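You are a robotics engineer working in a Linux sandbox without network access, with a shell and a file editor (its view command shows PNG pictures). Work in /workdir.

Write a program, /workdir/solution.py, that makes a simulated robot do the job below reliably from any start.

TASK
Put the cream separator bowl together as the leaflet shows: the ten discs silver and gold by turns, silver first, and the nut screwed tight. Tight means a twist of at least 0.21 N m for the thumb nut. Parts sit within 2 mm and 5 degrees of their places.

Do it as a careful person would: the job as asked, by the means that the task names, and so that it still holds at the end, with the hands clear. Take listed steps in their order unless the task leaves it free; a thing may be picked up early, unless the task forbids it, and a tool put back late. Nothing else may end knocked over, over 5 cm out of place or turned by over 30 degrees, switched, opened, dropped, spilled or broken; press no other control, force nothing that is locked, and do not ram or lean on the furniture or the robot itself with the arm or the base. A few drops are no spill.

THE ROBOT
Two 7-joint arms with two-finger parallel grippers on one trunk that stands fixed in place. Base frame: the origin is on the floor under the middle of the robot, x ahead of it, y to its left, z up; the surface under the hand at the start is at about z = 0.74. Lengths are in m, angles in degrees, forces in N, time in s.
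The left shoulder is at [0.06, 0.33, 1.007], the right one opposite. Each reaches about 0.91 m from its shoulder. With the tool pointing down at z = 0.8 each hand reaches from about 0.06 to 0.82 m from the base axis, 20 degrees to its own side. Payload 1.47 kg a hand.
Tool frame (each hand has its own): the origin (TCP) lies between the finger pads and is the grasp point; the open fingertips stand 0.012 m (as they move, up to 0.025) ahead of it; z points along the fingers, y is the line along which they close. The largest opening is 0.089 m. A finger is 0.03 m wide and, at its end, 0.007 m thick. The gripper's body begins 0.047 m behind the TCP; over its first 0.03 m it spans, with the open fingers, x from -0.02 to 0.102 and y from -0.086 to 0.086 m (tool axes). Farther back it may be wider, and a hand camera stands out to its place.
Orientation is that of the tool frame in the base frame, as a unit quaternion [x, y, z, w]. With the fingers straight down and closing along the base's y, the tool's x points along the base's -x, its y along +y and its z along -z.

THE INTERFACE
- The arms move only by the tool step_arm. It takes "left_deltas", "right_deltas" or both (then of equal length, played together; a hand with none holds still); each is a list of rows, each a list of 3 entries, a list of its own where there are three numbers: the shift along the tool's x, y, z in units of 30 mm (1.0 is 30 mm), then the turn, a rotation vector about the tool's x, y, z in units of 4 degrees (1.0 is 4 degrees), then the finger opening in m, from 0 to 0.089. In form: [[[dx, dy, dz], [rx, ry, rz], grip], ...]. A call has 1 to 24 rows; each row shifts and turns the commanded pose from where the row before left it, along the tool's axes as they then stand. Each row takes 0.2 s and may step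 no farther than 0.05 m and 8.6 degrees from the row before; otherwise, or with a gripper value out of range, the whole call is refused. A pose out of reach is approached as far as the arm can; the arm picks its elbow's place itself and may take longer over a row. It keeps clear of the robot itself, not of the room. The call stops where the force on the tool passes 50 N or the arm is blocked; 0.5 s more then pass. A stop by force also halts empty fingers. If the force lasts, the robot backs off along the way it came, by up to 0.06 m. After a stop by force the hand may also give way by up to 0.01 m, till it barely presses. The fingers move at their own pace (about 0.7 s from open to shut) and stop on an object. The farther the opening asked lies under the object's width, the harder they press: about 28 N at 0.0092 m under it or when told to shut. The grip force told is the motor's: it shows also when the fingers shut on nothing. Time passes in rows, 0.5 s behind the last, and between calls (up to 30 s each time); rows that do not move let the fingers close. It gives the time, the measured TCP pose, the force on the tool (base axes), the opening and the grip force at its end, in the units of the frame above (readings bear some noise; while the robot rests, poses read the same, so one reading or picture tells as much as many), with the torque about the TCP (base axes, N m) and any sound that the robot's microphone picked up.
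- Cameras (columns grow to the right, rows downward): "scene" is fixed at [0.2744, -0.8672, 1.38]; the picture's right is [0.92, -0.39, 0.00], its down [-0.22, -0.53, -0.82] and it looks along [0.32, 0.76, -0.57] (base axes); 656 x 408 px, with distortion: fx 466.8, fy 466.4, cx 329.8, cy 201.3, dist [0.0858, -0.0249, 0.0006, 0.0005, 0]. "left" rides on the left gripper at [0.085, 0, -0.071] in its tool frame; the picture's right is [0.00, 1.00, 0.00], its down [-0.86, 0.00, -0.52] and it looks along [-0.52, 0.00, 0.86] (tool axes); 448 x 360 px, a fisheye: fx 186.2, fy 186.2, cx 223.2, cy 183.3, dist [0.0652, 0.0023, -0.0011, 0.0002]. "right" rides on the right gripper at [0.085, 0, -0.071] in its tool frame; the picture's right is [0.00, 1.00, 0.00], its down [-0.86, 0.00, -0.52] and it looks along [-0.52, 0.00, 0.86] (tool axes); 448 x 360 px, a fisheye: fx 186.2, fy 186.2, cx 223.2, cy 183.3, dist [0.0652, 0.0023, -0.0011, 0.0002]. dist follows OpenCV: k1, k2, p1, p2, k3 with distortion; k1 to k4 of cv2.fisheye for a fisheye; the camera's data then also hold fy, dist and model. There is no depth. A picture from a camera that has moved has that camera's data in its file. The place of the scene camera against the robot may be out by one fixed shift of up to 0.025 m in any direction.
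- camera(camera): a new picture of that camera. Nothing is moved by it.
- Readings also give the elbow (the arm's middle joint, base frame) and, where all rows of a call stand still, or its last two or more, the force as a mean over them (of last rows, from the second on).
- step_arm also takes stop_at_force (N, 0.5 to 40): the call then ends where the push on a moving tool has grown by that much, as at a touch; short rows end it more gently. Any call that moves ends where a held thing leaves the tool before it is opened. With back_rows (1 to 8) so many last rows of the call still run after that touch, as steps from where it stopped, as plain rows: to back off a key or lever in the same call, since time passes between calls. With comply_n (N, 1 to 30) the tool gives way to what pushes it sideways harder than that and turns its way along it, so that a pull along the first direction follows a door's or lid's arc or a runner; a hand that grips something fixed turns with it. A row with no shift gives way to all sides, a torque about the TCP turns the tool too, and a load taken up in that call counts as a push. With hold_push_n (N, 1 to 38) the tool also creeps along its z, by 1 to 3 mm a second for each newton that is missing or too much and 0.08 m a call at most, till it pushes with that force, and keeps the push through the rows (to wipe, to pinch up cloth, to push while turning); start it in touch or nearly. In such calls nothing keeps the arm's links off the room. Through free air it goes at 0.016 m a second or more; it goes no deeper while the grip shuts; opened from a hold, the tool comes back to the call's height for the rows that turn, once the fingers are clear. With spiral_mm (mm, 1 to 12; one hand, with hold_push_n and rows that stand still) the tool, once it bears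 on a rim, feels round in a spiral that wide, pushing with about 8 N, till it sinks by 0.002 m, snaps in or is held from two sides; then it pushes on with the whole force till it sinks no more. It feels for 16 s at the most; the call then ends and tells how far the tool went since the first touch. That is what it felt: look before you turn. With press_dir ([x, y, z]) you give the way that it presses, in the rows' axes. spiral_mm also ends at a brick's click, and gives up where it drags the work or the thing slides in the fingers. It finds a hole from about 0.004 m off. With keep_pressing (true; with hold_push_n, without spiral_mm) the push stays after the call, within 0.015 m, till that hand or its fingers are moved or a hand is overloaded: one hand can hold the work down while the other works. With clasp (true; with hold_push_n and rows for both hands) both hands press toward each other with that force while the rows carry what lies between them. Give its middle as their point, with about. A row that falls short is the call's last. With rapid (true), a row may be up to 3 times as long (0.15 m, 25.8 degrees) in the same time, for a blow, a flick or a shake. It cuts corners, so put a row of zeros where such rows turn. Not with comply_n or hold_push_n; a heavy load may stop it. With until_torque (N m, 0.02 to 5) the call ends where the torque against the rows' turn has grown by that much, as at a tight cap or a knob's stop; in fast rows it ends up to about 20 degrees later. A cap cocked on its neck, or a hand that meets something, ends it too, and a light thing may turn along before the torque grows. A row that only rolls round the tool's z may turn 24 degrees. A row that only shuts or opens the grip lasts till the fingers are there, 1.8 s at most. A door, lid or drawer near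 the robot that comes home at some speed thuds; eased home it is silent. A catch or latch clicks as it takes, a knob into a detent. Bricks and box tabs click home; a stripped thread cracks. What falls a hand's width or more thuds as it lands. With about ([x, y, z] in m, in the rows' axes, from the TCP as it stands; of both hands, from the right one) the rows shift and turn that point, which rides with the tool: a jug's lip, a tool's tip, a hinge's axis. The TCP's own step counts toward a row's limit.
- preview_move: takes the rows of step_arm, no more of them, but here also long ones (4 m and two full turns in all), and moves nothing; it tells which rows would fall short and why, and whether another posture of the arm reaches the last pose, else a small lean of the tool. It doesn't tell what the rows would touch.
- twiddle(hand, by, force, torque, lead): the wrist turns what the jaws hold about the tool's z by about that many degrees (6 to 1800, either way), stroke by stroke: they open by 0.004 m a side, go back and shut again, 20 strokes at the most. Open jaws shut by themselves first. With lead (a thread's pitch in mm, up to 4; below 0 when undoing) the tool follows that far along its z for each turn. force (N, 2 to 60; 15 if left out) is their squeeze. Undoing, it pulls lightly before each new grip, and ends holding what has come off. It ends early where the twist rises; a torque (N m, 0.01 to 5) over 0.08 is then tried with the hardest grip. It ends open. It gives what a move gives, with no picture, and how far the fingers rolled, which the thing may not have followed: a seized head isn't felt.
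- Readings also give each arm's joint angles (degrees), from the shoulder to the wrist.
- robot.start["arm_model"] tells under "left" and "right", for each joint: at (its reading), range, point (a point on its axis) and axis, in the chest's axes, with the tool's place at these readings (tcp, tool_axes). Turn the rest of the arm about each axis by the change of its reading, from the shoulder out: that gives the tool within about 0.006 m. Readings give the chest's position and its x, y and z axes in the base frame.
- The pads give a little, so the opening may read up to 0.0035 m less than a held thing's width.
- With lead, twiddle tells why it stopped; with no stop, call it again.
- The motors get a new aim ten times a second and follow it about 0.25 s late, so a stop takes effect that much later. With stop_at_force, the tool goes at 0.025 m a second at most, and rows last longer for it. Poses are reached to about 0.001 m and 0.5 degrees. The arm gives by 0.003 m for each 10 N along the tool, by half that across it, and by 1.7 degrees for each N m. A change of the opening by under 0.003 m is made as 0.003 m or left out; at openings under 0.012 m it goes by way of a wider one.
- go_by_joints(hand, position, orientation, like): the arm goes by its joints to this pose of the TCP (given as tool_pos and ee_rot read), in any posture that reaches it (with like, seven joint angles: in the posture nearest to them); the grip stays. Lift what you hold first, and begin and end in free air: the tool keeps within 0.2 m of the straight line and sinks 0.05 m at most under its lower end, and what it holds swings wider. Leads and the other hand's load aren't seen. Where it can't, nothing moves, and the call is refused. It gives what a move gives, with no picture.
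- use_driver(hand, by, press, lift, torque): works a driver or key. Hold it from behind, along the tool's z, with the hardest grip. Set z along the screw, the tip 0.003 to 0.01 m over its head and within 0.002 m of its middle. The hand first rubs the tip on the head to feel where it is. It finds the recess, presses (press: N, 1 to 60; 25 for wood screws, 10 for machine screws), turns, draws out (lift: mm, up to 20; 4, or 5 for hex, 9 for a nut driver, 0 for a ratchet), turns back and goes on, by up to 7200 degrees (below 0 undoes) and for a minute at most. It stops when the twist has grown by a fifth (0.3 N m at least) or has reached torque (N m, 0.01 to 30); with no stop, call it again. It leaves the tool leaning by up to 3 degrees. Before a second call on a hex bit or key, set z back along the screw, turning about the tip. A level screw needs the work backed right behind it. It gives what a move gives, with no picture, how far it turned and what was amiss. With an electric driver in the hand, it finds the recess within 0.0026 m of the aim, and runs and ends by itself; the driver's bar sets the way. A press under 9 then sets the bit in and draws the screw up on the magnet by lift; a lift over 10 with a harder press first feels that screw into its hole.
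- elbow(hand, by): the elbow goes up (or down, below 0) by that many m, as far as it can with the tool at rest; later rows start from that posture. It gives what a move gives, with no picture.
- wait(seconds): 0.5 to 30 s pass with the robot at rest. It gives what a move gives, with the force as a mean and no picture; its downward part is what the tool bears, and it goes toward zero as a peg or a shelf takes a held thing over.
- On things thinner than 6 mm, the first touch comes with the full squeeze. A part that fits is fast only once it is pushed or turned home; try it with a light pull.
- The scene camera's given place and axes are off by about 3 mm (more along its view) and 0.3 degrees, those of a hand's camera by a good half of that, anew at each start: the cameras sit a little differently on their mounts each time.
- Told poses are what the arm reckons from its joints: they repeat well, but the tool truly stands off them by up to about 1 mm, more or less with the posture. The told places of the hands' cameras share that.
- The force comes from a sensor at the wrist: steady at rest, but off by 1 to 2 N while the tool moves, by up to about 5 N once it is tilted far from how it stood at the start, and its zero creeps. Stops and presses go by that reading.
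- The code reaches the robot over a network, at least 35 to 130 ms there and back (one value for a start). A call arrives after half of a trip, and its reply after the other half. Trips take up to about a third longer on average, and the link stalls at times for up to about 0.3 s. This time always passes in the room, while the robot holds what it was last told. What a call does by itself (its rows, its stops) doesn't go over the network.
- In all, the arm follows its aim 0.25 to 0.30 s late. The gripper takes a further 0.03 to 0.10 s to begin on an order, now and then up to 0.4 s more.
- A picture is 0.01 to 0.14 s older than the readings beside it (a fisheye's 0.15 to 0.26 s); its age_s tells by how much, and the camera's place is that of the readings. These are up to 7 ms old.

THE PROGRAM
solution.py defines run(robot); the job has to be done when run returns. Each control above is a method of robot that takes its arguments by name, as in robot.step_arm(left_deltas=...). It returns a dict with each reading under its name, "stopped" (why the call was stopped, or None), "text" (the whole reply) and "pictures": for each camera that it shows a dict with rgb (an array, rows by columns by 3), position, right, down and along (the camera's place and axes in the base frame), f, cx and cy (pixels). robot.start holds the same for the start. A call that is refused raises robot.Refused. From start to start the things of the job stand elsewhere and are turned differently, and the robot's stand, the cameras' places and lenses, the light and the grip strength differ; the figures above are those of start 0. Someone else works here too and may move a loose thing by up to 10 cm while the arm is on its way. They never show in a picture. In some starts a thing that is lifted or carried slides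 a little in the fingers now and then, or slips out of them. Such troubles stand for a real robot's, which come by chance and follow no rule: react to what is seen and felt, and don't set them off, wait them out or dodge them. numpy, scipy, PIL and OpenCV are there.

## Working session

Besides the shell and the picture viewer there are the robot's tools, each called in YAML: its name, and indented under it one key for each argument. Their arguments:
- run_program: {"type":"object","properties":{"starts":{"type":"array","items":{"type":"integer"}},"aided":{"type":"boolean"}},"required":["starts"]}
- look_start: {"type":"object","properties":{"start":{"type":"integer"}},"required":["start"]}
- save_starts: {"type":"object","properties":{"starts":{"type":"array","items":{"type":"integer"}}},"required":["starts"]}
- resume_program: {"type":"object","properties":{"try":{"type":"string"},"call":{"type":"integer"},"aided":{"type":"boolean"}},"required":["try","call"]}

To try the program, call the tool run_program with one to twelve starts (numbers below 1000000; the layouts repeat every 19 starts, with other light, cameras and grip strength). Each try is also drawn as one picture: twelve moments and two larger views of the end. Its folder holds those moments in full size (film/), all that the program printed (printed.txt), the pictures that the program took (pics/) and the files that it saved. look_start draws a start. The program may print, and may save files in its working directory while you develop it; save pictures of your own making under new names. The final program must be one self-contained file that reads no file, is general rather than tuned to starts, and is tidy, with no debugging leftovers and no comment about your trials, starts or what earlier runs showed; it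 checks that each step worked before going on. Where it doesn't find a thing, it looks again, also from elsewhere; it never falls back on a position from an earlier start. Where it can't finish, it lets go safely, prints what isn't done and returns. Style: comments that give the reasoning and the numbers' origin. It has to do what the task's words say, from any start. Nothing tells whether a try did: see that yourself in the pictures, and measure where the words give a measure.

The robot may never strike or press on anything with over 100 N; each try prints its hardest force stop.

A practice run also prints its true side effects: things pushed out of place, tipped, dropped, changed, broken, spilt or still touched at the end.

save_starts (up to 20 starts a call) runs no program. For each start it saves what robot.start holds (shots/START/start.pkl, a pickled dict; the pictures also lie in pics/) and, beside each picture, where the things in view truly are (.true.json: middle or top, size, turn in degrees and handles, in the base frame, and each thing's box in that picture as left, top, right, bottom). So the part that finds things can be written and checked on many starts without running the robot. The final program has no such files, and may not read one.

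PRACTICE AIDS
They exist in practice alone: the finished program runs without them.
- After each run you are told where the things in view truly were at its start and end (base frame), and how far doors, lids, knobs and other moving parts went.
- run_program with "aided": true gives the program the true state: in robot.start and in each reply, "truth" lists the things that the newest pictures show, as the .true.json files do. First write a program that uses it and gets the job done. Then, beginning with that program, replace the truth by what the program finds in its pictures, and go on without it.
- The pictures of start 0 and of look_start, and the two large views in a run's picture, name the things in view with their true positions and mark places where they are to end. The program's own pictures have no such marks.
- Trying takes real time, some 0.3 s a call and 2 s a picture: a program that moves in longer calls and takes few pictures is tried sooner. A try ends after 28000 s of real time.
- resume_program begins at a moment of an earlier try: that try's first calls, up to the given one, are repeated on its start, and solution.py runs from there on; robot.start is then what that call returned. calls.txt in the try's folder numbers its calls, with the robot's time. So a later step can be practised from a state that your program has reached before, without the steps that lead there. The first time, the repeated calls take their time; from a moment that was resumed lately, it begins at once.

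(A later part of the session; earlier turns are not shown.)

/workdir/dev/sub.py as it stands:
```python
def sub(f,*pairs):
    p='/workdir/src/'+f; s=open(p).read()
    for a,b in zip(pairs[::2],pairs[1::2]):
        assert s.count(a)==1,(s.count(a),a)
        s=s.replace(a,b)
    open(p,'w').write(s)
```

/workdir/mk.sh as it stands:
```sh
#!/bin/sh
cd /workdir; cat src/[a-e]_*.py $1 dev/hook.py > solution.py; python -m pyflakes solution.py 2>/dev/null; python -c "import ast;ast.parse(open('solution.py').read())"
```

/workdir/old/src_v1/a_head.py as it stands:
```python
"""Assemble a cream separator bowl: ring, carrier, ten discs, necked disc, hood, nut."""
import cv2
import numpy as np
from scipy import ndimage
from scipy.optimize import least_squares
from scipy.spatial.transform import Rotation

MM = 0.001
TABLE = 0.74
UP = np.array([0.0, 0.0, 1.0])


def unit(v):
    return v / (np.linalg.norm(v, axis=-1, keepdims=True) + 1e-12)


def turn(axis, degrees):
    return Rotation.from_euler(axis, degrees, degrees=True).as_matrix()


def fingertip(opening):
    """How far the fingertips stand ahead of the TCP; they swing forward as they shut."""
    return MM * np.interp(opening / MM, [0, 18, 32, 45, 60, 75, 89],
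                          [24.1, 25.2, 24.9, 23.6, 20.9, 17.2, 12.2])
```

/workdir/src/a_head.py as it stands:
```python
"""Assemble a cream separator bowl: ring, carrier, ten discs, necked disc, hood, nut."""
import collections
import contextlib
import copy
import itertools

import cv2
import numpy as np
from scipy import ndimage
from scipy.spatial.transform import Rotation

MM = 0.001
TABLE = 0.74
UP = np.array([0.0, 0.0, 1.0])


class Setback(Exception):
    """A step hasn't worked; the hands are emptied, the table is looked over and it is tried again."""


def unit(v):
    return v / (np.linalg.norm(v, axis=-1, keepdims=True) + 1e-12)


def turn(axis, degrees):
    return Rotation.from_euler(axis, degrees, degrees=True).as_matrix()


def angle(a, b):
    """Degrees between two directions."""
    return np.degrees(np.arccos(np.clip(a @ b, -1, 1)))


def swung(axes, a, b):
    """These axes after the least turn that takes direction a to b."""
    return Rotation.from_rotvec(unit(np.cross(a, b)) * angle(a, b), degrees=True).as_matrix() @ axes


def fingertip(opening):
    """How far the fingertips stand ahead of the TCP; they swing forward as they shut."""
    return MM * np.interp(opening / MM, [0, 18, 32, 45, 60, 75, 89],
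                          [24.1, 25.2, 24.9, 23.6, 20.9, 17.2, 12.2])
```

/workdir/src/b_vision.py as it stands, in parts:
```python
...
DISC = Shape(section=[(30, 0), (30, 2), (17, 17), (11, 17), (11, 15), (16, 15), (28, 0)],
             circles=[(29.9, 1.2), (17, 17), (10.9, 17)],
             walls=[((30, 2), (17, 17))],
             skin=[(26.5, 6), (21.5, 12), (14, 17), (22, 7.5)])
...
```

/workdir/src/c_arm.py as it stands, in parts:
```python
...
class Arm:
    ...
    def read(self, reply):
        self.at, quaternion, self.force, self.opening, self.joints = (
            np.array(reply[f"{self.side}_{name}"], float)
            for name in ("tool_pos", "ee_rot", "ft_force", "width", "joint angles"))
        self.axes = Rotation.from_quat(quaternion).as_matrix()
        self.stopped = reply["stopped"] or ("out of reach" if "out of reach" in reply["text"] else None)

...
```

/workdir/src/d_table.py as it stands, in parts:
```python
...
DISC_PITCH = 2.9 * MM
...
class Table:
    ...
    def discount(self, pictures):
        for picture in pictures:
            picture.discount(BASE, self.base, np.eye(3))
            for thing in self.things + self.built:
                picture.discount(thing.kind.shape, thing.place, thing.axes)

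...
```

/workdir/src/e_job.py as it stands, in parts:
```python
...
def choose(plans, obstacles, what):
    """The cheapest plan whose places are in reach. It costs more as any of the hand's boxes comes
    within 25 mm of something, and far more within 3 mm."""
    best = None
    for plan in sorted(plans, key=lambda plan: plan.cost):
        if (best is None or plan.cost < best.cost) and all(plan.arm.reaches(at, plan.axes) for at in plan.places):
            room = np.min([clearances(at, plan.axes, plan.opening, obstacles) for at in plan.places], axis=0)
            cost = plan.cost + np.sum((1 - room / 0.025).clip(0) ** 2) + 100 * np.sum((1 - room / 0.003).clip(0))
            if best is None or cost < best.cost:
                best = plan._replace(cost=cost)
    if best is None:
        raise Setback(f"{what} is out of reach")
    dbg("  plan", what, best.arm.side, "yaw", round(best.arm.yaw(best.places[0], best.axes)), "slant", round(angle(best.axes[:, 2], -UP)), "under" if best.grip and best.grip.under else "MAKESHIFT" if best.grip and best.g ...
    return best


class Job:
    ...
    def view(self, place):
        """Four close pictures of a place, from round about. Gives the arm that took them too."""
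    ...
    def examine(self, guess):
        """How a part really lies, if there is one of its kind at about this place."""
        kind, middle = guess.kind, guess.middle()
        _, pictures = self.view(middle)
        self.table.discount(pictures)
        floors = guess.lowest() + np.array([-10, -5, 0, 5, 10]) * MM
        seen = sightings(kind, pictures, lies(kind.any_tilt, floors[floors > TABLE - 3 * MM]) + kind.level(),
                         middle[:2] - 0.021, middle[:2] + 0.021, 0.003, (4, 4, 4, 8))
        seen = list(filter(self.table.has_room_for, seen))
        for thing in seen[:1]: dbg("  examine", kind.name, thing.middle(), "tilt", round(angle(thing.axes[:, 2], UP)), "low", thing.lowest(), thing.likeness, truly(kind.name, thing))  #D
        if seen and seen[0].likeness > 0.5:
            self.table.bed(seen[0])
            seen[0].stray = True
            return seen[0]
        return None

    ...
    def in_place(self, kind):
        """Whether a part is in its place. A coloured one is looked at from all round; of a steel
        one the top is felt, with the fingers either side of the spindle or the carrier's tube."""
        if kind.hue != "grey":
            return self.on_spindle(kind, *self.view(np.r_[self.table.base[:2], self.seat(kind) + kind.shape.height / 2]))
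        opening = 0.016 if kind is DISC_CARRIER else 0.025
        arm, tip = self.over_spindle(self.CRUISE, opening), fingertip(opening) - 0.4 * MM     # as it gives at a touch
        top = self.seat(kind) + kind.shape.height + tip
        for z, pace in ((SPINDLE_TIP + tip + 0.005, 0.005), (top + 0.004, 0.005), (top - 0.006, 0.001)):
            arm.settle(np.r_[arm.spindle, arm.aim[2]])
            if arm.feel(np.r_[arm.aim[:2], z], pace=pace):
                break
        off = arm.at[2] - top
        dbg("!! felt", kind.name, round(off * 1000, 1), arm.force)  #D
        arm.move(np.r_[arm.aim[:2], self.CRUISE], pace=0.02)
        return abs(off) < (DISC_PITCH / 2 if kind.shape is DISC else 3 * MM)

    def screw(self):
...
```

run_program:
  starts: [66,69,70,71]
  aided: true

```text
start 66: the program ran to its end; ended at 1741 s after 1091 calls; force stops 0; side effects: none; picture: runs/038_start66/film.png
truly, at the start (base frame, m): rubber ring middle [0.655, -0.085, 0.757], turned -62.0 degrees; disc carrier middle [0.76, 0.244, 0.769], turned 161.0 degrees; silver disc middle [0.446, 0.216, 0.771], turned -83.0 degrees; gold disc middle [0.492, -0.225, 0.771], turned -98.0 degrees; silver disc middle [0.457, 0.13, 0.771], turned -83.0 degrees; gold disc middle [0.48, -0.31, 0.771], turned -98.0 degrees; silver disc middle [0.468, 0.045, 0.771], turned -83.0 degrees; gold disc middle [0.467, -0.395, 0.771], turned -98.0 degrees; silver disc middle [0.529, 0.227, 0.771], turned -83.0 degrees; gold disc middle [0.575, -0.237, 0.771], turned -98.0 degrees; silver disc middle [0.54, 0.141, 0.771], turned -83.0 degrees; gold disc middle [0.563, -0.322, 0.771], turned -98.0 degrees; necked disc middle [0.552, 0.056, 0.777], turned -83.0 degrees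; bowl hood middle [0.68, -0.28, 0.775], turned -93.0 degrees; thumb nut middle [0.781, -0.458, 0.747], turned 108.0 degrees; peg board middle [0.499, 0.136, 0.763], turned -83.0 degrees
truly, at the end (base frame, m): rubber ring middle [0.51, -0.1, 0.777], turned -65.0 degrees; necked disc middle [0.511, -0.1, 0.825], turned -84.0 degrees; bowl hood middle [0.511, -0.1, 0.814], turned -95.0 degrees; thumb nut middle [0.51, -0.1, 0.857], turned 152.0 degrees; peg board middle [0.521, -0.316, 0.763], turned -98.0 degrees; peg board middle [0.499, 0.136, 0.763], turned -83.0 degrees
Setback: the rubber ring left the fingers.
Setback: the disc carrier left the fingers.
Setback: the disc carrier left the fingers.
Setback: the gold disc left the fingers.
Setback: the necked disc left the fingers.
Setback: the bowl hood left the fingers.
The bowl is together and the nut is tight.

start 69: the program ran to its end; ended at 2335 s after 1520 calls; force stops 0; side effects: none; picture: runs/038_start69/film.png
truly, at the start (base frame, m): rubber ring middle [0.701, -0.076, 0.757], turned -61.0 degrees; disc carrier middle [0.427, 0.121, 0.769], turned 36.0 degrees; silver disc middle [0.61, 0.199, 0.771], turned -66.0 degrees; gold disc middle [0.461, -0.288, 0.771], turned -76.0 degrees; silver disc middle [0.645, 0.12, 0.771], turned -66.0 degrees; gold disc middle [0.481, -0.372, 0.771], turned -76.0 degrees; silver disc middle [0.679, 0.042, 0.771], turned -66.0 degrees; gold disc middle [0.502, -0.455, 0.771], turned -76.0 degrees; silver disc middle [0.687, 0.233, 0.771], turned -66.0 degrees; gold disc middle [0.543, -0.268, 0.771], turned -76.0 degrees; silver disc middle [0.722, 0.154, 0.771], turned -66.0 degrees; gold disc middle [0.563, -0.352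, 0.771], turned -76.0 degrees; necked disc middle [0.756, 0.075, 0.777], turned -66.0 degrees; bowl hood middle [0.723, -0.503, 0.775], turned -129.0 degrees; thumb nut middle [0.731, -0.393, 0.747], turned 13.0 degrees; peg board middle [0.522, -0.362, 0.763], turned -76.0 degrees
truly, at the end (base frame, m): bowl hood middle [0.561, -0.1, 0.814], turned -129.0 degrees; thumb nut middle [0.56, -0.1, 0.857], turned 3.0 degrees; peg board middle [0.522, -0.362, 0.763], turned -76.0 degrees; peg board middle [0.684, 0.137, 0.763], turned -67.0 degrees
Setback: the rubber ring left the fingers.
Setback: the disc carrier left the fingers.
Setback: a close view is out of reach.
Setback: a close view is out of reach.
Setback: the gold disc left the fingers.
Setback: the silver disc left the fingers.
Setback: the necked disc left the fingers.
Setback: the necked disc has to be put down and taken another way.
Setback: the thumb nut left the fingers.
Setback: the thumb nut isn't where it was.
The bowl is together and the nut is tight.

start 70: the program ran to its end; ended at 1608 s after 975 calls; force stops 0; side effects: none; picture: runs/038_start70/film.png
truly, at the start (base frame, m): rubber ring middle [0.642, -0.14, 0.757], turned -92.0 degrees; disc carrier middle [0.52, 0.29, 0.769], turned -151.0 degrees; silver disc middle [0.564, 0.144, 0.771], turned -91.0 degrees; gold disc middle [0.465, -0.321, 0.771], turned -102.0 degrees; silver disc middle [0.562, 0.058, 0.771], turned -91.0 degrees; gold disc middle [0.447, -0.405, 0.771], turned -102.0 degrees; silver disc middle [0.56, -0.028, 0.771], turned -91.0 degrees; gold disc middle [0.43, -0.489, 0.771], turned -102.0 degrees; silver disc middle [0.648, 0.142, 0.771], turned -91.0 degrees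; gold disc middle [0.547, -0.337, 0.771], turned -102.0 degrees; silver disc middle [0.646, 0.056, 0.771], turned -91.0 degrees; gold disc middle [0.53, -0.422, 0.771], turned -102.0 degrees; necked disc middle [0.644, -0.03, 0.777], turned -91.0 degrees; bowl hood middle [0.694, -0.326, 0.775], turned -48.0 degrees; thumb nut middle [0.699, -0.435, 0.747], turned 21.0 degrees; peg board middle [0.604, 0.057, 0.763], turned -91.0 degrees
truly, at the end (base frame, m): bowl hood middle [0.51, -0.15, 0.814], turned 165.0 degrees; thumb nut middle [0.51, -0.15, 0.857], turned 32.0 degrees; peg board middle [0.489, -0.413, 0.763], turned -102.0 degrees; peg board middle [0.604, 0.057, 0.763], turned -91.0 degrees
Setback: the disc carrier left the fingers.
Setback: the gold disc left the fingers.
Setback: the bowl hood left the fingers.
Setback: the thumb nut left the fingers.
The bowl is together and the nut is tight.

start 71: the program ran to its end; ended at 1559 s after 1033 calls; force stops 0; side effects: none; picture: runs/038_start71/film.png
truly, at the start (base frame, m): rubber ring middle [0.678, -0.069, 0.757], turned -68.0 degrees; disc carrier middle [0.594, 0.197, 0.769], turned 146.0 degrees; silver disc middle [0.38, 0.284, 0.771], turned -83.0 degrees; gold disc middle [0.403, -0.183, 0.771], turned -88.0 degrees; silver disc middle [0.39, 0.198, 0.771], turned -83.0 degrees; gold disc middle [0.407, -0.269, 0.771], turned -88.0 degrees; silver disc middle [0.401, 0.113, 0.771], turned -83.0 degrees; gold disc middle [0.41, -0.355, 0.771], turned -88.0 degrees; silver disc middle [0.463, 0.294, 0.771], turned -83.0 degrees; gold disc middle [0.487, -0.18, 0.771], turned -88.0 degrees; silver disc middle [0.474, 0.208, 0.771], turned -83.0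 degrees; gold disc middle [0.491, -0.266, 0.771], turned -88.0 degrees; necked disc middle [0.484, 0.123, 0.777], turned -83.0 degrees; bowl hood middle [0.625, -0.185, 0.775], turned -106.0 degrees; thumb nut middle [0.636, -0.363, 0.747], turned -91.0 degrees; peg board middle [0.432, 0.203, 0.763], turned -83.0 degrees
truly, at the end (base frame, m): bowl hood middle [0.51, -0.05, 0.814], turned -106.0 degrees; thumb nut middle [0.51, -0.05, 0.857], turned -67.0 degrees; peg board middle [0.433, 0.203, 0.763], turned -83.0 degrees; peg board middle [0.449, -0.267, 0.763], turned -88.0 degrees
Setback: the rubber ring left the fingers.
Setback: the disc carrier left the fingers.
Setback: the gold disc left the fingers.
Setback: the thumb nut isn't where it was.
Setback: the thumb nut left the fingers.
The bowl is together and the nut is tight.
```

```bash
cd /workdir; python dev/anom.py runs/038_start69 | grep -v "plan the rubber\|left the fingers" | cut -c1-135; python dev/anom.py runs/038_start66 runs/038_start7* | grep -v "plan the rubber\|left the fingers\|TRUTH\|DROP\|PART\|it sank" | cut -c1-120; grep -h "SPIRAL" runs/038*/log.txt | cut -c14-
```

```text
== 038_start69 [1520 2335.0] cpu 592.9721 The bowl is together and the nut is tigh
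[ 70 115.5] PART rubber ring
109 !! DROP rubber ring [ 0.629 -0.089 0.886] tilt 36
150 !! TRUTH rubber ring [0.674, -0.014, 0.755] tilt 175
167 examine rubber ring [ 0.674 -0.015 0.755] tilt 6 low 0.75 0.802 TRUE d=[-0.8 1.5 -0.5] tilt=175
[ 215 328.1] PART disc carrier
238 !! DROP disc carrier [0.424 0.128 0.857] tilt 19
279 !! gone silver disc [0.682 0.037 0.763 ] [ 0.002 -0.002 0. ] 0.177
292 examine disc carrier [0.462 0.111 0.759] tilt 109 low 0.739 0.711 None
310 examine silver disc [ 0.885 -0.343 0.787] tilt 158 low 0.772 0.461 None
310 !! Setback a close view is out of reach
347 !! gone disc carrier [0.435 0.119 0.769 ] [0. 0.000 0. ] 0.615
360 examine disc carrier [0.462 0.111 0.758] tilt 109 low 0.739 0.702 None
378 examine silver disc [ 0.885 -0.342 0.786] tilt 156 low 0.771 0.451 None
378 !! Setback a close view is out of reach
415 !! gone disc carrier [0.435 0.119 0.769 ] [-0.000 0. 0. ] 0.613
428 examine disc carrier [0.462 0.111 0.758] tilt 109 low 0.739 0.723 None
448 examine silver disc [ 0.873 -0.340 0.792] tilt 103 low 0.764 0.427 None
516 examine silver disc [0.680 0.043 0.776] tilt 41 low 0.750 0.748 None
516 plan the disc carrier left yaw 164 slant 23 under cost 2.91
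550 offered [0.7 1.2 0.7] 0.664 None
[ 579 948.6] PART silver disc
628 !! felt silver disc 0.8 [0.4 0.3 1.1]
[ 629 1016.7] PART gold disc
648 !! DROP gold disc [ 0.543 -0.268 0.802] tilt 0
702 examine gold disc [ 0.543 -0.268 0.771] tilt 0 low 0.763 0.863 None
[ 930 1387.2] PART silver disc
1001 examine silver disc [0.576 0.014 0.748] tilt 0 low 0.739 0.671 None
1001 plan the silver disc left yaw 240 slant 8 cost 6.45
[1072 1563.0] PART necked disc
1097 !! DROP necked disc [0.766 0.079 0.879] tilt 38
1154 examine necked disc [0.840 0.191 0.759] tilt 118 low 0.738 0.722 None
1154 plan the necked disc left yaw 167 slant 31 MAKESHIFT cost 8.54
1167 !! Setback the necked disc has to be put down and taken another way
1223 examine necked disc [0.360 0.156 0.759] tilt 120 low 0.739 0.807 None
1223 plan the necked disc left yaw 109 slant 36 under cost 2.48
1223 tight way True 0.012 4
1254 offered [0.7 1.8 0.3] 0.702 None
[1280 1865.1] PART bowl hood
1311 !! eased 0 0.1 [-1.3 -2.6 5. ]
[1315 1910.5] PART thumb nut
1336 !! DROP thumb nut [ 0.732 -0.393 0.800] tilt 0
1376 !! TRUTH thumb nut [0.726, -0.388, 0.747] tilt 0
1392 examine thumb nut [ 0.727 -0.388 0.748 ] tilt 2 low 0.740 0.886 TRUE d=[-1.1 0.5 -1. ] tilt=0
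1405 spot thumb nut [ 0.739 -0.381 0.74 ] moved [12.3 6.9 0. ] 0.079 [-0.48 -0.01 -0.02] TRUE d=[ 0.9 -89.2 0. ] tilt=0
1405 !! Setback the thumb nut isn't where it was
1442 !! TRUTH thumb nut [0.74, -0.471, 0.747] tilt 0
1458 examine thumb nut [ 0.741 -0.472 0.747] tilt 3 low 0.739 0.871 TRUE d=[-1. 1.8 -0.5] tilt=0
== 038_start66 [1091 1740.4] cpu 387.8981 The bowl is together and the nut is tigh
158 examine rubber ring [ 0.661 -0.087 0.758] tilt 1 low 0.756 0.901 TRUE d=[ 0.1 1.3 -1.1] tilt=0
306 examine disc carrier [0.752 0.222 0.769] tilt 0 low 0.739 0.725 TRUE d=[-0.7 -0.5 -0.4] tilt=0
326 < left stopped in row 5 (left hand): the held thing left the tool; the commanded pose is now the measured one [] [0.
381 examine disc carrier [0.796 0.205 0.769] tilt 1 low 0.74 0.711 TRUE d=[-0.8 -0.8 -0.8] tilt=0
461 !! felt silver disc 1.0 [0.3 0.3 0.5]
504 seated gold disc False [ 0.7 0.2 -0.8] [-0.8 0.8] 0.488 [ 0.13 0.02 -0.11] TRUE d=[ 47.9 -77.8 -27.4] tilt=111
559 examine gold disc [ 0.557 -0.180 0.764 ] tilt 114 low 0.739 0.755 TRUE d=[0.3 1.8 1. ] tilt=111
559 plan the gold disc right yaw 274 slant 18 under cost 4.1
587 held [2.3 0.1 1.2] tilt [ 0.1 0. -0.1] 0.678 0.058 SLID TRUE d=[ 2.9 -0.1 3. ] tilt=93
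590 held [ 2.6 1.8 -1.8] tilt [ 0.6 0.2 -0.7] 0.707 0.058 SLID TRUE d=[ 0.8 -0.3 1.8] tilt=93
593 held [ 0.3 1.6 -0.8] tilt [-0.5 -0.1 0.6] 0.692 0.058 TRUE d=[-1.7 -0.5 4.4] tilt=94
598 offered [-0.1 1. -3.7] 0.749 TRUE d=[-0.3 0.8 -0.5] tilt=94
942 < right stopped in row 4 (right hand): the held thing left the tool; the commanded pose is now the measured one [] [
994 examine bowl hood [ 0.653 -0.237 0.775] tilt 0 low 0.739 0.706 TRUE d=[-0.1 1. -0.3] tilt=0
== 038_start70 [ 975 1607.7] cpu 189.4147 The bowl is together and the nut is tigh
202 examine disc carrier [0.513 0.315 0.769] tilt 0 low 0.740 0.683 TRUE d=[ 1.1 -0.6 -0.9] tilt=0
424 examine gold disc [ 0.599 -0.321 0.755] tilt 161 low 0.741 0.921 TRUE d=[ 0.4 -0.2 -1.5] tilt=159
424 plan the gold disc right yaw 193 slant 9 under cost 2.14
444 held [ 1.9 -0.8 -1.5] tilt [-2.9 0.2 -0.9] 0.859 0.059 SLID TRUE d=[0.8 0.2 0.2] tilt=92
452 offered [-1.1 1.5 -0.3] 0.767 TRUE d=[ 1.5 0.6 -0.1] tilt=89
772 examine bowl hood [ 0.736 -0.279 0.773] tilt 120 low 0.740 0.655 TRUE d=[ 0.1 0. -0.6] tilt=121
772 plan the bowl hood right yaw 145 slant 44 under cost 2.07
798 offered [-0.6 0.3 0.5] 0.603 TRUE d=[ 0.5 0.2 -0. ] tilt=91
823 !! eased 0 5.4 [0.1 0.2 0.8]
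827 !! eased 180 4.4 [ 0.8 -0.2 0.5]
832 !! eased 60 4.5 [0.2 0. 0.8]
835 !! eased 240 -0.2 [-1.6 0.3 5. ]
913 examine thumb nut [ 0.698 -0.435 0.747 ] tilt 2 low 0.739 0.857 TRUE d=[ 1. 0.4 -0. ] tilt=0
935 < right ['the right tool went since the first touch: [0.000, 0.000, -0.001]'] [0.510, -0.148, 0.887] [-5.1, -1.2, 9.
== 038_start71 [1033 1559.1] cpu 138.7439 The bowl is together and the nut is tigh
165 examine rubber ring [ 0.679 -0.065 0.757] tilt 0 low 0.756 0.926 TRUE d=[-0.3 -0. -0.6] tilt=0
209 held [-2.5 -0.8 -1.7] tilt [ 0.8 -2.4 0.6] 0.880 0.005 SLID TRUE d=[-2.1 0.2 -2. ] tilt=1
309 examine disc carrier [0.591 0.190 0.769] tilt 0 low 0.740 0.648 TRUE d=[-1.8 -1.2 -0.7] tilt=0
339 < left ['the left tool went since the first touch: [-0.001, 0.000, -0.077]'] [0.510, -0.050, 0.846] [0.1, 0.6, -0.3]
361 !! felt disc carrier 0.6 [ 0.5 -0.1 0.2]
536 examine gold disc [ 0.402 -0.183 0.771 ] tilt 1 low 0.762 0.851 TRUE d=[ 0.1 -0.4 -0. ] tilt=0
848 spot thumb nut [ 0.636 -0.358 0.74 ] moved [-0.4 4.4 0. ] 0.057 [-0.42 -0.01 -0.01] TRUE d=[-17.1 -55.3 0. ] tilt=0
848 !! Setback the thumb nut isn't where it was
900 examine thumb nut [ 0.619 -0.413 0.746] tilt 2 low 0.739 0.858 TRUE d=[ 0. -0.6 0.5] tilt=0
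974 examine thumb nut [ 0.618 -0.416 0.746] tilt 1 low 0.739 0.852 TRUE d=[ 0.2 -0.3 0.3] tilt=0
   SPIRAL -2.6
   SPIRAL -0.9
```

```bash
cd /workdir; cat > /tmp/f7.py <<'EOF'
exec(open('dev/sub.py').read())
sub('a_head.py','''def unit(v):''','''class OutOfReach(Setback):
    """Neither hand can get there."""


def unit(v):''')
sub('e_job.py',
'raise Setback(f"{what} is out of reach")','raise OutOfReach(f"{what} is out of reach")',
'''        _, pictures = self.view(middle)
        self.table.discount(pictures)
''','''        try:
            _, pictures = self.view(middle)
        except OutOfReach:
            return None
        self.table.discount(pictures)
''',
'''        return abs(off) < (DISC_PITCH / 2 if kind.shape is DISC else 3 * MM)
''','''        return -(DISC_PITCH / 2 if kind.shape is DISC else 3 * MM) < off < 2.4 * MM
''')
EOF
python /tmp/f7.py; grep -h "seated silver disc False\|seated disc carrier False" runs/038*/log.txt | sed 's/  */ /g' | cut -c1-150; ./mk.sh
```

```text
[ 450 680.1] seated silver disc False [2.4 2.9 3.8] [-1.7 -0.8] 0.5756 [ 0.24 -0.01 -0.14] TRUE d=[-0.7 0. -0.5] tilt=0
[ 612 988.7] seated silver disc False [1.2 0.8 4.3] [-0.1 -2. ] 0.5395 [-0.15 -0.03 -0.14] None
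[ 344 540.6] seated disc carrier False [0.1 2.6 2.9] [0.1 1.6] 0.4938 [-0.07 -0.09 -0.11] TRUE d=[-1.4 -1. -0.5] tilt=0
```

run_program:
  starts: [72,73,74,75,76,77,78,79]

```text
start 72: the program ran to its end; ended at 1894 s after 995 calls; force stops 0; side effects: none; picture: runs/039_start72/film.png
truly, at the start (base frame, m): rubber ring middle [0.697, -0.077, 0.757], turned -107.0 degrees; disc carrier middle [0.774, 0.048, 0.769], turned 178.0 degrees; silver disc middle [0.569, 0.296, 0.771], turned -88.0 degrees; gold disc middle [0.504, -0.225, 0.771], turned -108.0 degrees; silver disc middle [0.571, 0.21, 0.771], turned -88.0 degrees; gold disc middle [0.478, -0.307, 0.771], turned -108.0 degrees; silver disc middle [0.573, 0.124, 0.771], turned -88.0 degrees; gold disc middle [0.452, -0.389, 0.771], turned -108.0 degrees; silver disc middle [0.653, 0.299, 0.771], turned -88.0 degrees; gold disc middle [0.584, -0.251, 0.771], turned -108.0 degrees; silver disc middle [0.655, 0.213, 0.771], turned -88.0 degrees; gold disc middle [0.558, -0.333, 0.771], turned -108.0 degrees; necked disc middle [0.657, 0.127, 0.777], turned -88.0 degrees; bowl hood middle [0.718, -0.214, 0.775], turned -49.0 degrees; thumb nut middle [0.695, -0.366, 0.747], turned 40.0 degrees; peg board middle [0.518, -0.32, 0.763], turned -108.0 degrees
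truly, at the end (base frame, m): rubber ring middle [0.56, -0.049, 0.777], turned -105.0 degrees; bowl hood middle [0.561, -0.05, 0.814], turned -51.0 degrees; thumb nut middle [0.56, -0.05, 0.857], turned 34.0 degrees; peg board middle [0.518, -0.32, 0.763], turned -108.0 degrees; peg board middle [0.613, 0.212, 0.763], turned -88.0 degrees
Setback: the thumb nut isn't where it was.
Setback: the thumb nut left the fingers.
Setback: the thumb nut left the fingers.
Setback: the thumb nut left the fingers.
Setback: the thumb nut left the fingers.
Setback: the thumb nut left the fingers.
Not done: the thumb nut couldn't be put on. Still to go on: thumb nut.

start 73: the program ran to its end; ended at 1187 s after 769 calls; force stops 0; side effects: none; picture: runs/039_start73/film.png
truly, at the start (base frame, m): rubber ring middle [0.667, -0.027, 0.757], turned -72.0 degrees; disc carrier middle [0.718, 0.245, 0.769], turned -152.0 degrees; silver disc middle [0.498, 0.304, 0.771], turned -117.0 degrees; gold disc middle [0.502, -0.227, 0.771], turned -98.0 degrees; silver disc middle [0.458, 0.228, 0.771], turned -117.0 degrees; gold disc middle [0.489, -0.312, 0.771], turned -98.0 degrees; silver disc middle [0.419, 0.151, 0.771], turned -117.0 degrees; gold disc middle [0.477, -0.397, 0.771], turned -98.0 degrees; silver disc middle [0.572, 0.266, 0.771], turned -117.0 degrees; gold disc middle [0.585, -0.239, 0.771], turned -98.0 degrees; silver disc middle [0.533, 0.189, 0.771], turned -117.0 degrees; gold disc middle [0.572, -0.324, 0.771], turned -98.0 degrees; necked disc middle [0.493, 0.113, 0.777], turned -117.0 degrees; bowl hood middle [0.695, -0.169, 0.775], turned 124.0 degrees; thumb nut middle [0.685, -0.408, 0.747], turned -39.0 degrees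; peg board middle [0.495, 0.208, 0.763], turned -117.0 degrees
truly, at the end (base frame, m): rubber ring middle [0.51, -0.049, 0.777], turned -76.0 degrees; disc carrier middle [0.51, -0.05, 0.807], turned -147.0 degrees; gold disc middle [0.51, -0.05, 0.792], turned -98.0 degrees; silver disc middle [0.51, -0.05, 0.801], turned -120.0 degrees; gold disc middle [0.511, -0.05, 0.804], turned -97.0 degrees; silver disc middle [0.51, -0.05, 0.789], turned -119.0 degrees; silver disc middle [0.51, -0.049, 0.807], turned -136.0 degrees; gold disc middle [0.51, -0.05, 0.798], turned -97.0 degrees; silver disc middle [0.51, -0.05, 0.795], turned -127.0 degrees; gold disc middle [0.51, -0.05, 0.81], turned -97.0 degrees; necked disc middle [0.51, -0.049, 0.825], turned -118.0 degrees; bowl hood middle [0.51, -0.05, 0.814], turned 124.0 degrees; thumb nut middle [0.51, -0.05, 0.857], turned -30.0 degrees; peg board middle [0.495, 0.208, 0.763], turned -117.0 degrees; peg board middle [0.531, -0.318, 0.763], turned -98.0 degrees
Setback: the disc carrier isn't where it was.
The bowl is together and the nut is tight.

start 74: the program ran to its end; ended at 1175 s after 724 calls; force stops 0; side effects: none; picture: runs/039_start74/film.png
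truly, at the start (base frame, m): rubber ring middle [0.671, -0.018, 0.757], turned -84.0 degrees; disc carrier middle [0.785, -0.059, 0.769], turned 72.0 degrees; silver disc middle [0.552, 0.313, 0.771], turned -74.0 degrees; gold disc middle [0.547, -0.165, 0.771], turned -91.0 degrees; silver disc middle [0.576, 0.23, 0.771], turned -74.0 degrees; gold disc middle [0.546, -0.251, 0.771], turned -91.0 degrees; silver disc middle [0.6, 0.148, 0.771], turned -74.0 degrees; gold disc middle [0.545, -0.337, 0.771], turned -91.0 degrees; silver disc middle [0.632, 0.336, 0.771], turned -74.0 degrees; gold disc middle [0.631, -0.166, 0.771], turned -91.0 degrees; silver disc middle [0.656, 0.254, 0.771], turned -74.0 degrees; gold disc middle [0.63, -0.252, 0.771], turned -91.0 degrees; necked disc middle [0.681, 0.171, 0.777], turned -74.0 degrees; bowl hood middle [0.791, -0.2, 0.775], turned 93.0 degrees; thumb nut middle [0.741, -0.301, 0.747], turned 90.0 degrees; peg board middle [0.588, -0.251, 0.763], turned -91.0 degrees
truly, at the end (base frame, m): rubber ring middle [0.56, 0.001, 0.777], turned -80.0 degrees; disc carrier middle [0.56, 0.0, 0.807], turned 76.0 degrees; silver disc middle [0.561, 0.0, 0.807], turned -73.0 degrees; gold disc middle [0.561, 0.0, 0.792], turned -88.0 degrees; silver disc middle [0.561, 0.0, 0.795], turned -74.0 degrees; gold disc middle [0.561, 0.0, 0.804], turned -61.0 degrees; silver disc middle [0.56, 0.0, 0.789], turned -73.0 degrees; gold disc middle [0.561, 0.0, 0.798], turned -91.0 degrees; silver disc middle [0.561, 0.0, 0.801], turned -73.0 degrees; gold disc middle [0.56, 0.0, 0.81], turned -91.0 degrees; necked disc middle [0.561, 0.0, 0.825], turned -74.0 degrees; bowl hood middle [0.56, 0.0, 0.814], turned 91.0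 degrees; thumb nut middle [0.56, 0.0, 0.857], turned 95.0 degrees; peg board middle [0.616, 0.242, 0.763], turned -74.0 degrees; peg board middle [0.588, -0.251, 0.763], turned -91.0 degrees
Setback: the disc carrier left the fingers.
The bowl is together and the nut is tight.

start 75: the program ran to its end; ended at 1031 s after 653 calls; force stops 0; side effects: none; picture: runs/039_start75/film.png
truly, at the start (base frame, m): rubber ring middle [0.686, 0.042, 0.757], turned -80.0 degrees; disc carrier middle [0.416, 0.219, 0.769], turned -74.0 degrees; silver disc middle [0.586, 0.345, 0.771], turned -95.0 degrees; gold disc middle [0.492, -0.126, 0.771], turned -103.0 degrees; silver disc middle [0.579, 0.259, 0.771], turned -95.0 degrees; gold disc middle [0.472, -0.21, 0.771], turned -103.0 degrees; silver disc middle [0.573, 0.174, 0.771], turned -95.0 degrees; gold disc middle [0.452, -0.294, 0.771], turned -103.0 degrees; silver disc middle [0.67, 0.338, 0.771], turned -95.0 degrees; gold disc middle [0.574, -0.146, 0.771], turned -103.0 degrees; silver disc middle [0.663, 0.253, 0.771], turned -95.0 degrees; gold disc middle [0.554, -0.23, 0.771], turned -103.0 degrees; necked disc middle [0.656, 0.167, 0.777], turned -95.0 degrees; bowl hood middle [0.671, -0.161, 0.775], turned -90.0 degrees; thumb nut middle [0.738, -0.35, 0.747], turned 158.0 degrees; peg board middle [0.513, -0.22, 0.763], turned -103.0 degrees
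truly, at the end (base frame, m): rubber ring middle [0.561, 0.0, 0.777], turned -84.0 degrees; disc carrier middle [0.56, 0.0, 0.807], turned -75.0 degrees; silver disc middle [0.559, 0.0, 0.807], turned -125.0 degrees; gold disc middle [0.56, 0.0, 0.792], turned -107.0 degrees; silver disc middle [0.56, 0.0, 0.795], turned -126.0 degrees; gold disc middle [0.56, 0.0, 0.804], turned -103.0 degrees; silver disc middle [0.56, 0.0, 0.789], turned -100.0 degrees; gold disc middle [0.56, 0.0, 0.798], turned -103.0 degrees; silver disc middle [0.56, 0.0, 0.801], turned -96.0 degrees; gold disc middle [0.559, 0.0, 0.81], turned -104.0 degrees; necked disc middle [0.56, 0.0, 0.825], turned -94.0 degrees; bowl hood middle [0.56, 0.0, 0.814], turned -90.0 degrees; thumb nut middle [0.56, 0.0, 0.857], turned 163.0 degrees; peg board middle [0.621, 0.256, 0.763], turned -95.0 degrees; peg board middle [0.513, -0.22, 0.763], turned -103.0 degrees
The bowl is together and the nut is tight.

start 76: the program ran to its end; ended at 1089 s after 690 calls; force stops 0; side effects: none; picture: runs/039_start76/film.png
truly, at the start (base frame, m): rubber ring middle [0.648, -0.135, 0.757], turned -98.0 degrees; disc carrier middle [0.801, 0.147, 0.769], turned 79.0 degrees; silver disc middle [0.522, 0.203, 0.771], turned -77.0 degrees; gold disc middle [0.477, -0.272, 0.771], turned -109.0 degrees; silver disc middle [0.541, 0.12, 0.771], turned -77.0 degrees; gold disc middle [0.448, -0.353, 0.771], turned -109.0 degrees; silver disc middle [0.56, 0.036, 0.771], turned -77.0 degrees; gold disc middle [0.42, -0.434, 0.771], turned -109.0 degrees; silver disc middle [0.604, 0.222, 0.771], turned -77.0 degrees; gold disc middle [0.556, -0.299, 0.771], turned -109.0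 degrees; silver disc middle [0.623, 0.138, 0.771], turned -77.0 degrees; gold disc middle [0.528, -0.38, 0.771], turned -109.0 degrees; necked disc middle [0.642, 0.054, 0.777], turned -77.0 degrees; bowl hood middle [0.737, -0.457, 0.775], turned 84.0 degrees; thumb nut middle [0.644, -0.323, 0.747], turned 18.0 degrees; peg board middle [0.582, 0.129, 0.763], turned -77.0 degrees
truly, at the end (base frame, m): bowl hood middle [0.511, -0.1, 0.814], turned 84.0 degrees; thumb nut middle [0.51, -0.1, 0.857], turned 23.0 degrees; peg board middle [0.488, -0.367, 0.763], turned -109.0 degrees; peg board middle [0.582, 0.129, 0.763], turned -77.0 degrees
Setback: the thumb nut is out of reach.
The bowl is together and the nut is tight.

start 77: the program ran to its end; ended at 1127 s after 711 calls; force stops 0; side effects: none; picture: runs/039_start77/film.png
truly, at the start (base frame, m): rubber ring middle [0.675, -0.026, 0.757], turned -91.0 degrees; disc carrier middle [0.792, 0.095, 0.769], turned -113.0 degrees; silver disc middle [0.499, 0.26, 0.771], turned -76.0 degrees; gold disc middle [0.507, -0.217, 0.771], turned -124.0 degrees; silver disc middle [0.519, 0.177, 0.771], turned -76.0 degrees; gold disc middle [0.458, -0.288, 0.771], turned -124.0 degrees; silver disc middle [0.54, 0.093, 0.771], turned -76.0 degrees; gold disc middle [0.41, -0.359, 0.771], turned -124.0 degrees; silver disc middle [0.581, 0.28, 0.771], turned -76.0 degrees; gold disc middle [0.576, -0.264, 0.771], turned -124.0 degrees; silver disc middle [0.601, 0.196, 0.771], turned -76.0 degrees; gold disc middle [0.528, -0.335, 0.771], turned -124.0 degrees; necked disc middle [0.621, 0.113, 0.777], turned -76.0 degrees; bowl hood middle [0.733, -0.154, 0.775], turned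 -113.0 degrees; thumb nut middle [0.791, -0.254, 0.747], turned -163.0 degrees; peg board middle [0.493, -0.312, 0.763], turned -124.0 degrees
truly, at the end (base frame, m): rubber ring middle [0.561, -0.049, 0.777], turned -91.0 degrees; bowl hood middle [0.56, -0.05, 0.814], turned -103.0 degrees; thumb nut middle [0.56, -0.05, 0.857], turned -138.0 degrees; peg board middle [0.493, -0.312, 0.763], turned -124.0 degrees; peg board middle [0.56, 0.187, 0.763], turned -76.0 degrees
Setback: the thumb nut left the fingers.
The bowl is together and the nut is tight.

start 78: the program ran to its end; ended at 1046 s after 673 calls; force stops 0; side effects: none; picture: runs/039_start78/film.png
truly, at the start (base frame, m): rubber ring middle [0.68, -0.005, 0.757], turned -104.0 degrees; disc carrier middle [0.646, 0.126, 0.769], turned 6.0 degrees; silver disc middle [0.428, 0.355, 0.771], turned -90.0 degrees; gold disc middle [0.479, -0.137, 0.771], turned -99.0 degrees; silver disc middle [0.428, 0.269, 0.771], turned -90.0 degrees; gold disc middle [0.466, -0.222, 0.771], turned -99.0 degrees; silver disc middle [0.427, 0.183, 0.771], turned -90.0 degrees; gold disc middle [0.454, -0.307, 0.771], turned -99.0 degrees; silver disc middle [0.512, 0.355, 0.771], turned -90.0 degrees; gold disc middle [0.562, -0.15, 0.771], turned -99.0 degrees; silver disc middle [0.512, 0.269, 0.771], turned -90.0 degrees; gold disc middle [0.549, -0.235, 0.771], turned -99.0 degrees; necked disc middle [0.511, 0.183, 0.777], turned -90.0 degrees; bowl hood middle [0.715, -0.161, 0.775], turned -82.0 degrees; thumb nut middle [0.747, -0.285, 0.747], turned 51.0 degrees; peg board middle [0.508, -0.228, 0.763], turned -99.0 degrees
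truly, at the end (base frame, m): rubber ring middle [0.51, 0.0, 0.777], turned -100.0 degrees; disc carrier middle [0.509, 0.0, 0.807], turned 5.0 degrees; gold disc middle [0.509, 0.0, 0.792], turned -98.0 degrees; silver disc middle [0.51, 0.0, 0.801], turned -89.0 degrees; gold disc middle [0.51, 0.0, 0.804], turned -98.0 degrees; silver disc middle [0.509, 0.0, 0.789], turned -87.0 degrees; silver disc middle [0.509, 0.0, 0.807], turned -90.0 degrees; gold disc middle [0.509, 0.0, 0.798], turned -96.0 degrees; silver disc middle [0.509, 0.0, 0.795], turned -121.0 degrees; necked disc middle [0.51, 0.0, 0.825], turned -90.0 degrees; bowl hood middle [0.51, 0.0, 0.814], turned -82.0 degrees; thumb nut middle [0.51, 0.0, 0.857], turned 75.0 degrees; peg board middle [0.47, 0.269, 0.763], turned -90.0 degrees; peg board middle [0.508, -0.228, 0.763], turned -99.0 degrees
The bowl is together and the nut is tight.

start 79: the program ran to its end; ended at 1147 s after 713 calls; force stops 0; side effects: none; picture: runs/039_start79/film.png
truly, at the start (base frame, m): rubber ring middle [0.704, -0.086, 0.757], turned -100.0 degrees; disc carrier middle [0.737, 0.27, 0.769], turned 10.0 degrees; silver disc middle [0.503, 0.243, 0.771], turned -73.0 degrees; gold disc middle [0.53, -0.212, 0.771], turned -112.0 degrees; silver disc middle [0.528, 0.16, 0.771], turned -73.0 degrees; gold disc middle [0.497, -0.292, 0.771], turned -112.0 degrees; silver disc middle [0.552, 0.078, 0.771], turned -73.0 degrees; gold disc middle [0.464, -0.371, 0.771], turned -112.0 degrees; silver disc middle [0.584, 0.266, 0.771], turned -73.0 degrees; gold disc middle [0.608, -0.244, 0.771], turned -112.0 degrees; silver disc middle [0.608, 0.184, 0.771], turned -73.0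 degrees; gold disc middle [0.575, -0.324, 0.771], turned -112.0 degrees; necked disc middle [0.633, 0.102, 0.777], turned -73.0 degrees; bowl hood middle [0.75, -0.211, 0.775], turned 62.0 degrees; thumb nut middle [0.782, -0.353, 0.747], turned -43.0 degrees; peg board middle [0.568, 0.172, 0.763], turned -73.0 degrees
truly, at the end (base frame, m): rubber ring middle [0.609, -0.05, 0.777], turned -99.0 degrees; disc carrier middle [0.611, -0.05, 0.807], turned 9.0 degrees; silver disc middle [0.61, -0.05, 0.807], turned -72.0 degrees; gold disc middle [0.611, -0.05, 0.792], turned -113.0 degrees; silver disc middle [0.61, -0.05, 0.795], turned -71.0 degrees; gold disc middle [0.611, -0.05, 0.804], turned -114.0 degrees; silver disc middle [0.611, -0.05, 0.789], turned -73.0 degrees; gold disc middle [0.611, -0.05, 0.798], turned -118.0 degrees; silver disc middle [0.61, -0.05, 0.801], turned -72.0 degrees; gold disc middle [0.611, -0.05, 0.81], turned -113.0 degrees; necked disc middle [0.611, -0.05, 0.825], turned -74.0 degrees; bowl hood middle [0.61, -0.05, 0.814], turned 81.0 degrees; thumb nut middle [0.61, -0.05, 0.857], turned -18.0 degrees; peg board middle [0.536, -0.308, 0.763], turned -112.0 degrees; peg board middle [0.568, 0.172, 0.763], turned -73.0 degrees
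Setback: the disc carrier isn't where it was.
The bowl is together and the nut is tight.
```

```bash
cd /workdir && ls && ls runs | tail -12 && python dev/anom.py runs/039_start72 | head -80
```

```text
dev
log.txt
mk.sh
mkfinal.sh
old
pics
runs
shots
solution.py
src
start0
up.py
v
038_start66
038_start69
038_start70
038_start71
039_start72
039_start73
039_start74
039_start75
039_start76
039_start77
039_start78
039_start79
== 039_start72 [ 995 1894.4] cpu 77.7402 Not done: the thumb nut couldn't be put 
[ 70 125.5] PART rubber ring
88 plan the rubber ring right yaw 252 slant 35 cost 20.43
[ 617 875.5] PART thumb nut
630 spot thumb nut [ 0.702 -0.362 0.74 ] moved [7.2 4.4 0. ] 0.039 [-0.43 -0.01 -0.01] None
630 !! Setback the thumb nut isn't where it was
686 examine thumb nut [ 0.723 -0.447 0.747] tilt 3 low 0.739 0.877 None
747 plan the thumb nut left yaw 285 slant 0 under cost 1.86
765 < left stopped in row 5 (left hand): the held thing left the tool; the commanded pose is now the measured one [] [0.560, -0.048, 0.910] [-0.1, 0.5
765 !! Setback the thumb nut left the fingers
793 plan the thumb nut right yaw 75 slant 0 under cost 1.92
815 < right stopped in row 5 (right hand): the held thing left the tool; the commanded pose is now the measured one [] [0.560, -0.051, 0.91] [0.2, 0.3
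815 !! Setback the thumb nut left the fingers
840 plan the thumb nut right yaw 135 slant 0 under cost 1.98
862 < right stopped in row 5 (right hand): the held thing left the tool; the commanded pose is now the measured one [] [0.560, -0.051, 0.909] [-0.1, -
862 !! Setback the thumb nut left the fingers
900 plan the thumb nut right yaw 165 slant 0 under cost 2.14
917 < right stopped in row 5 (right hand): the held thing left the tool; the commanded pose is now the measured one [] [0.560, -0.049, 0.910] [0.2, 0.
917 !! Setback the thumb nut left the fingers
945 plan the thumb nut right yaw 195 slant 0 under cost 2.16
965 < right stopped in row 5 (right hand): the held thing left the tool; the commanded pose is now the measured one [] [0.560, -0.051, 0.909] [0.3, 0.
965 !! Setback the thumb nut left the fingers
994 < right ['right hand out of reach, approached as far as the arm can: row 12 (row 12: joint 7 at its end (1 is at the shoulder); short by 0.007 m a
```

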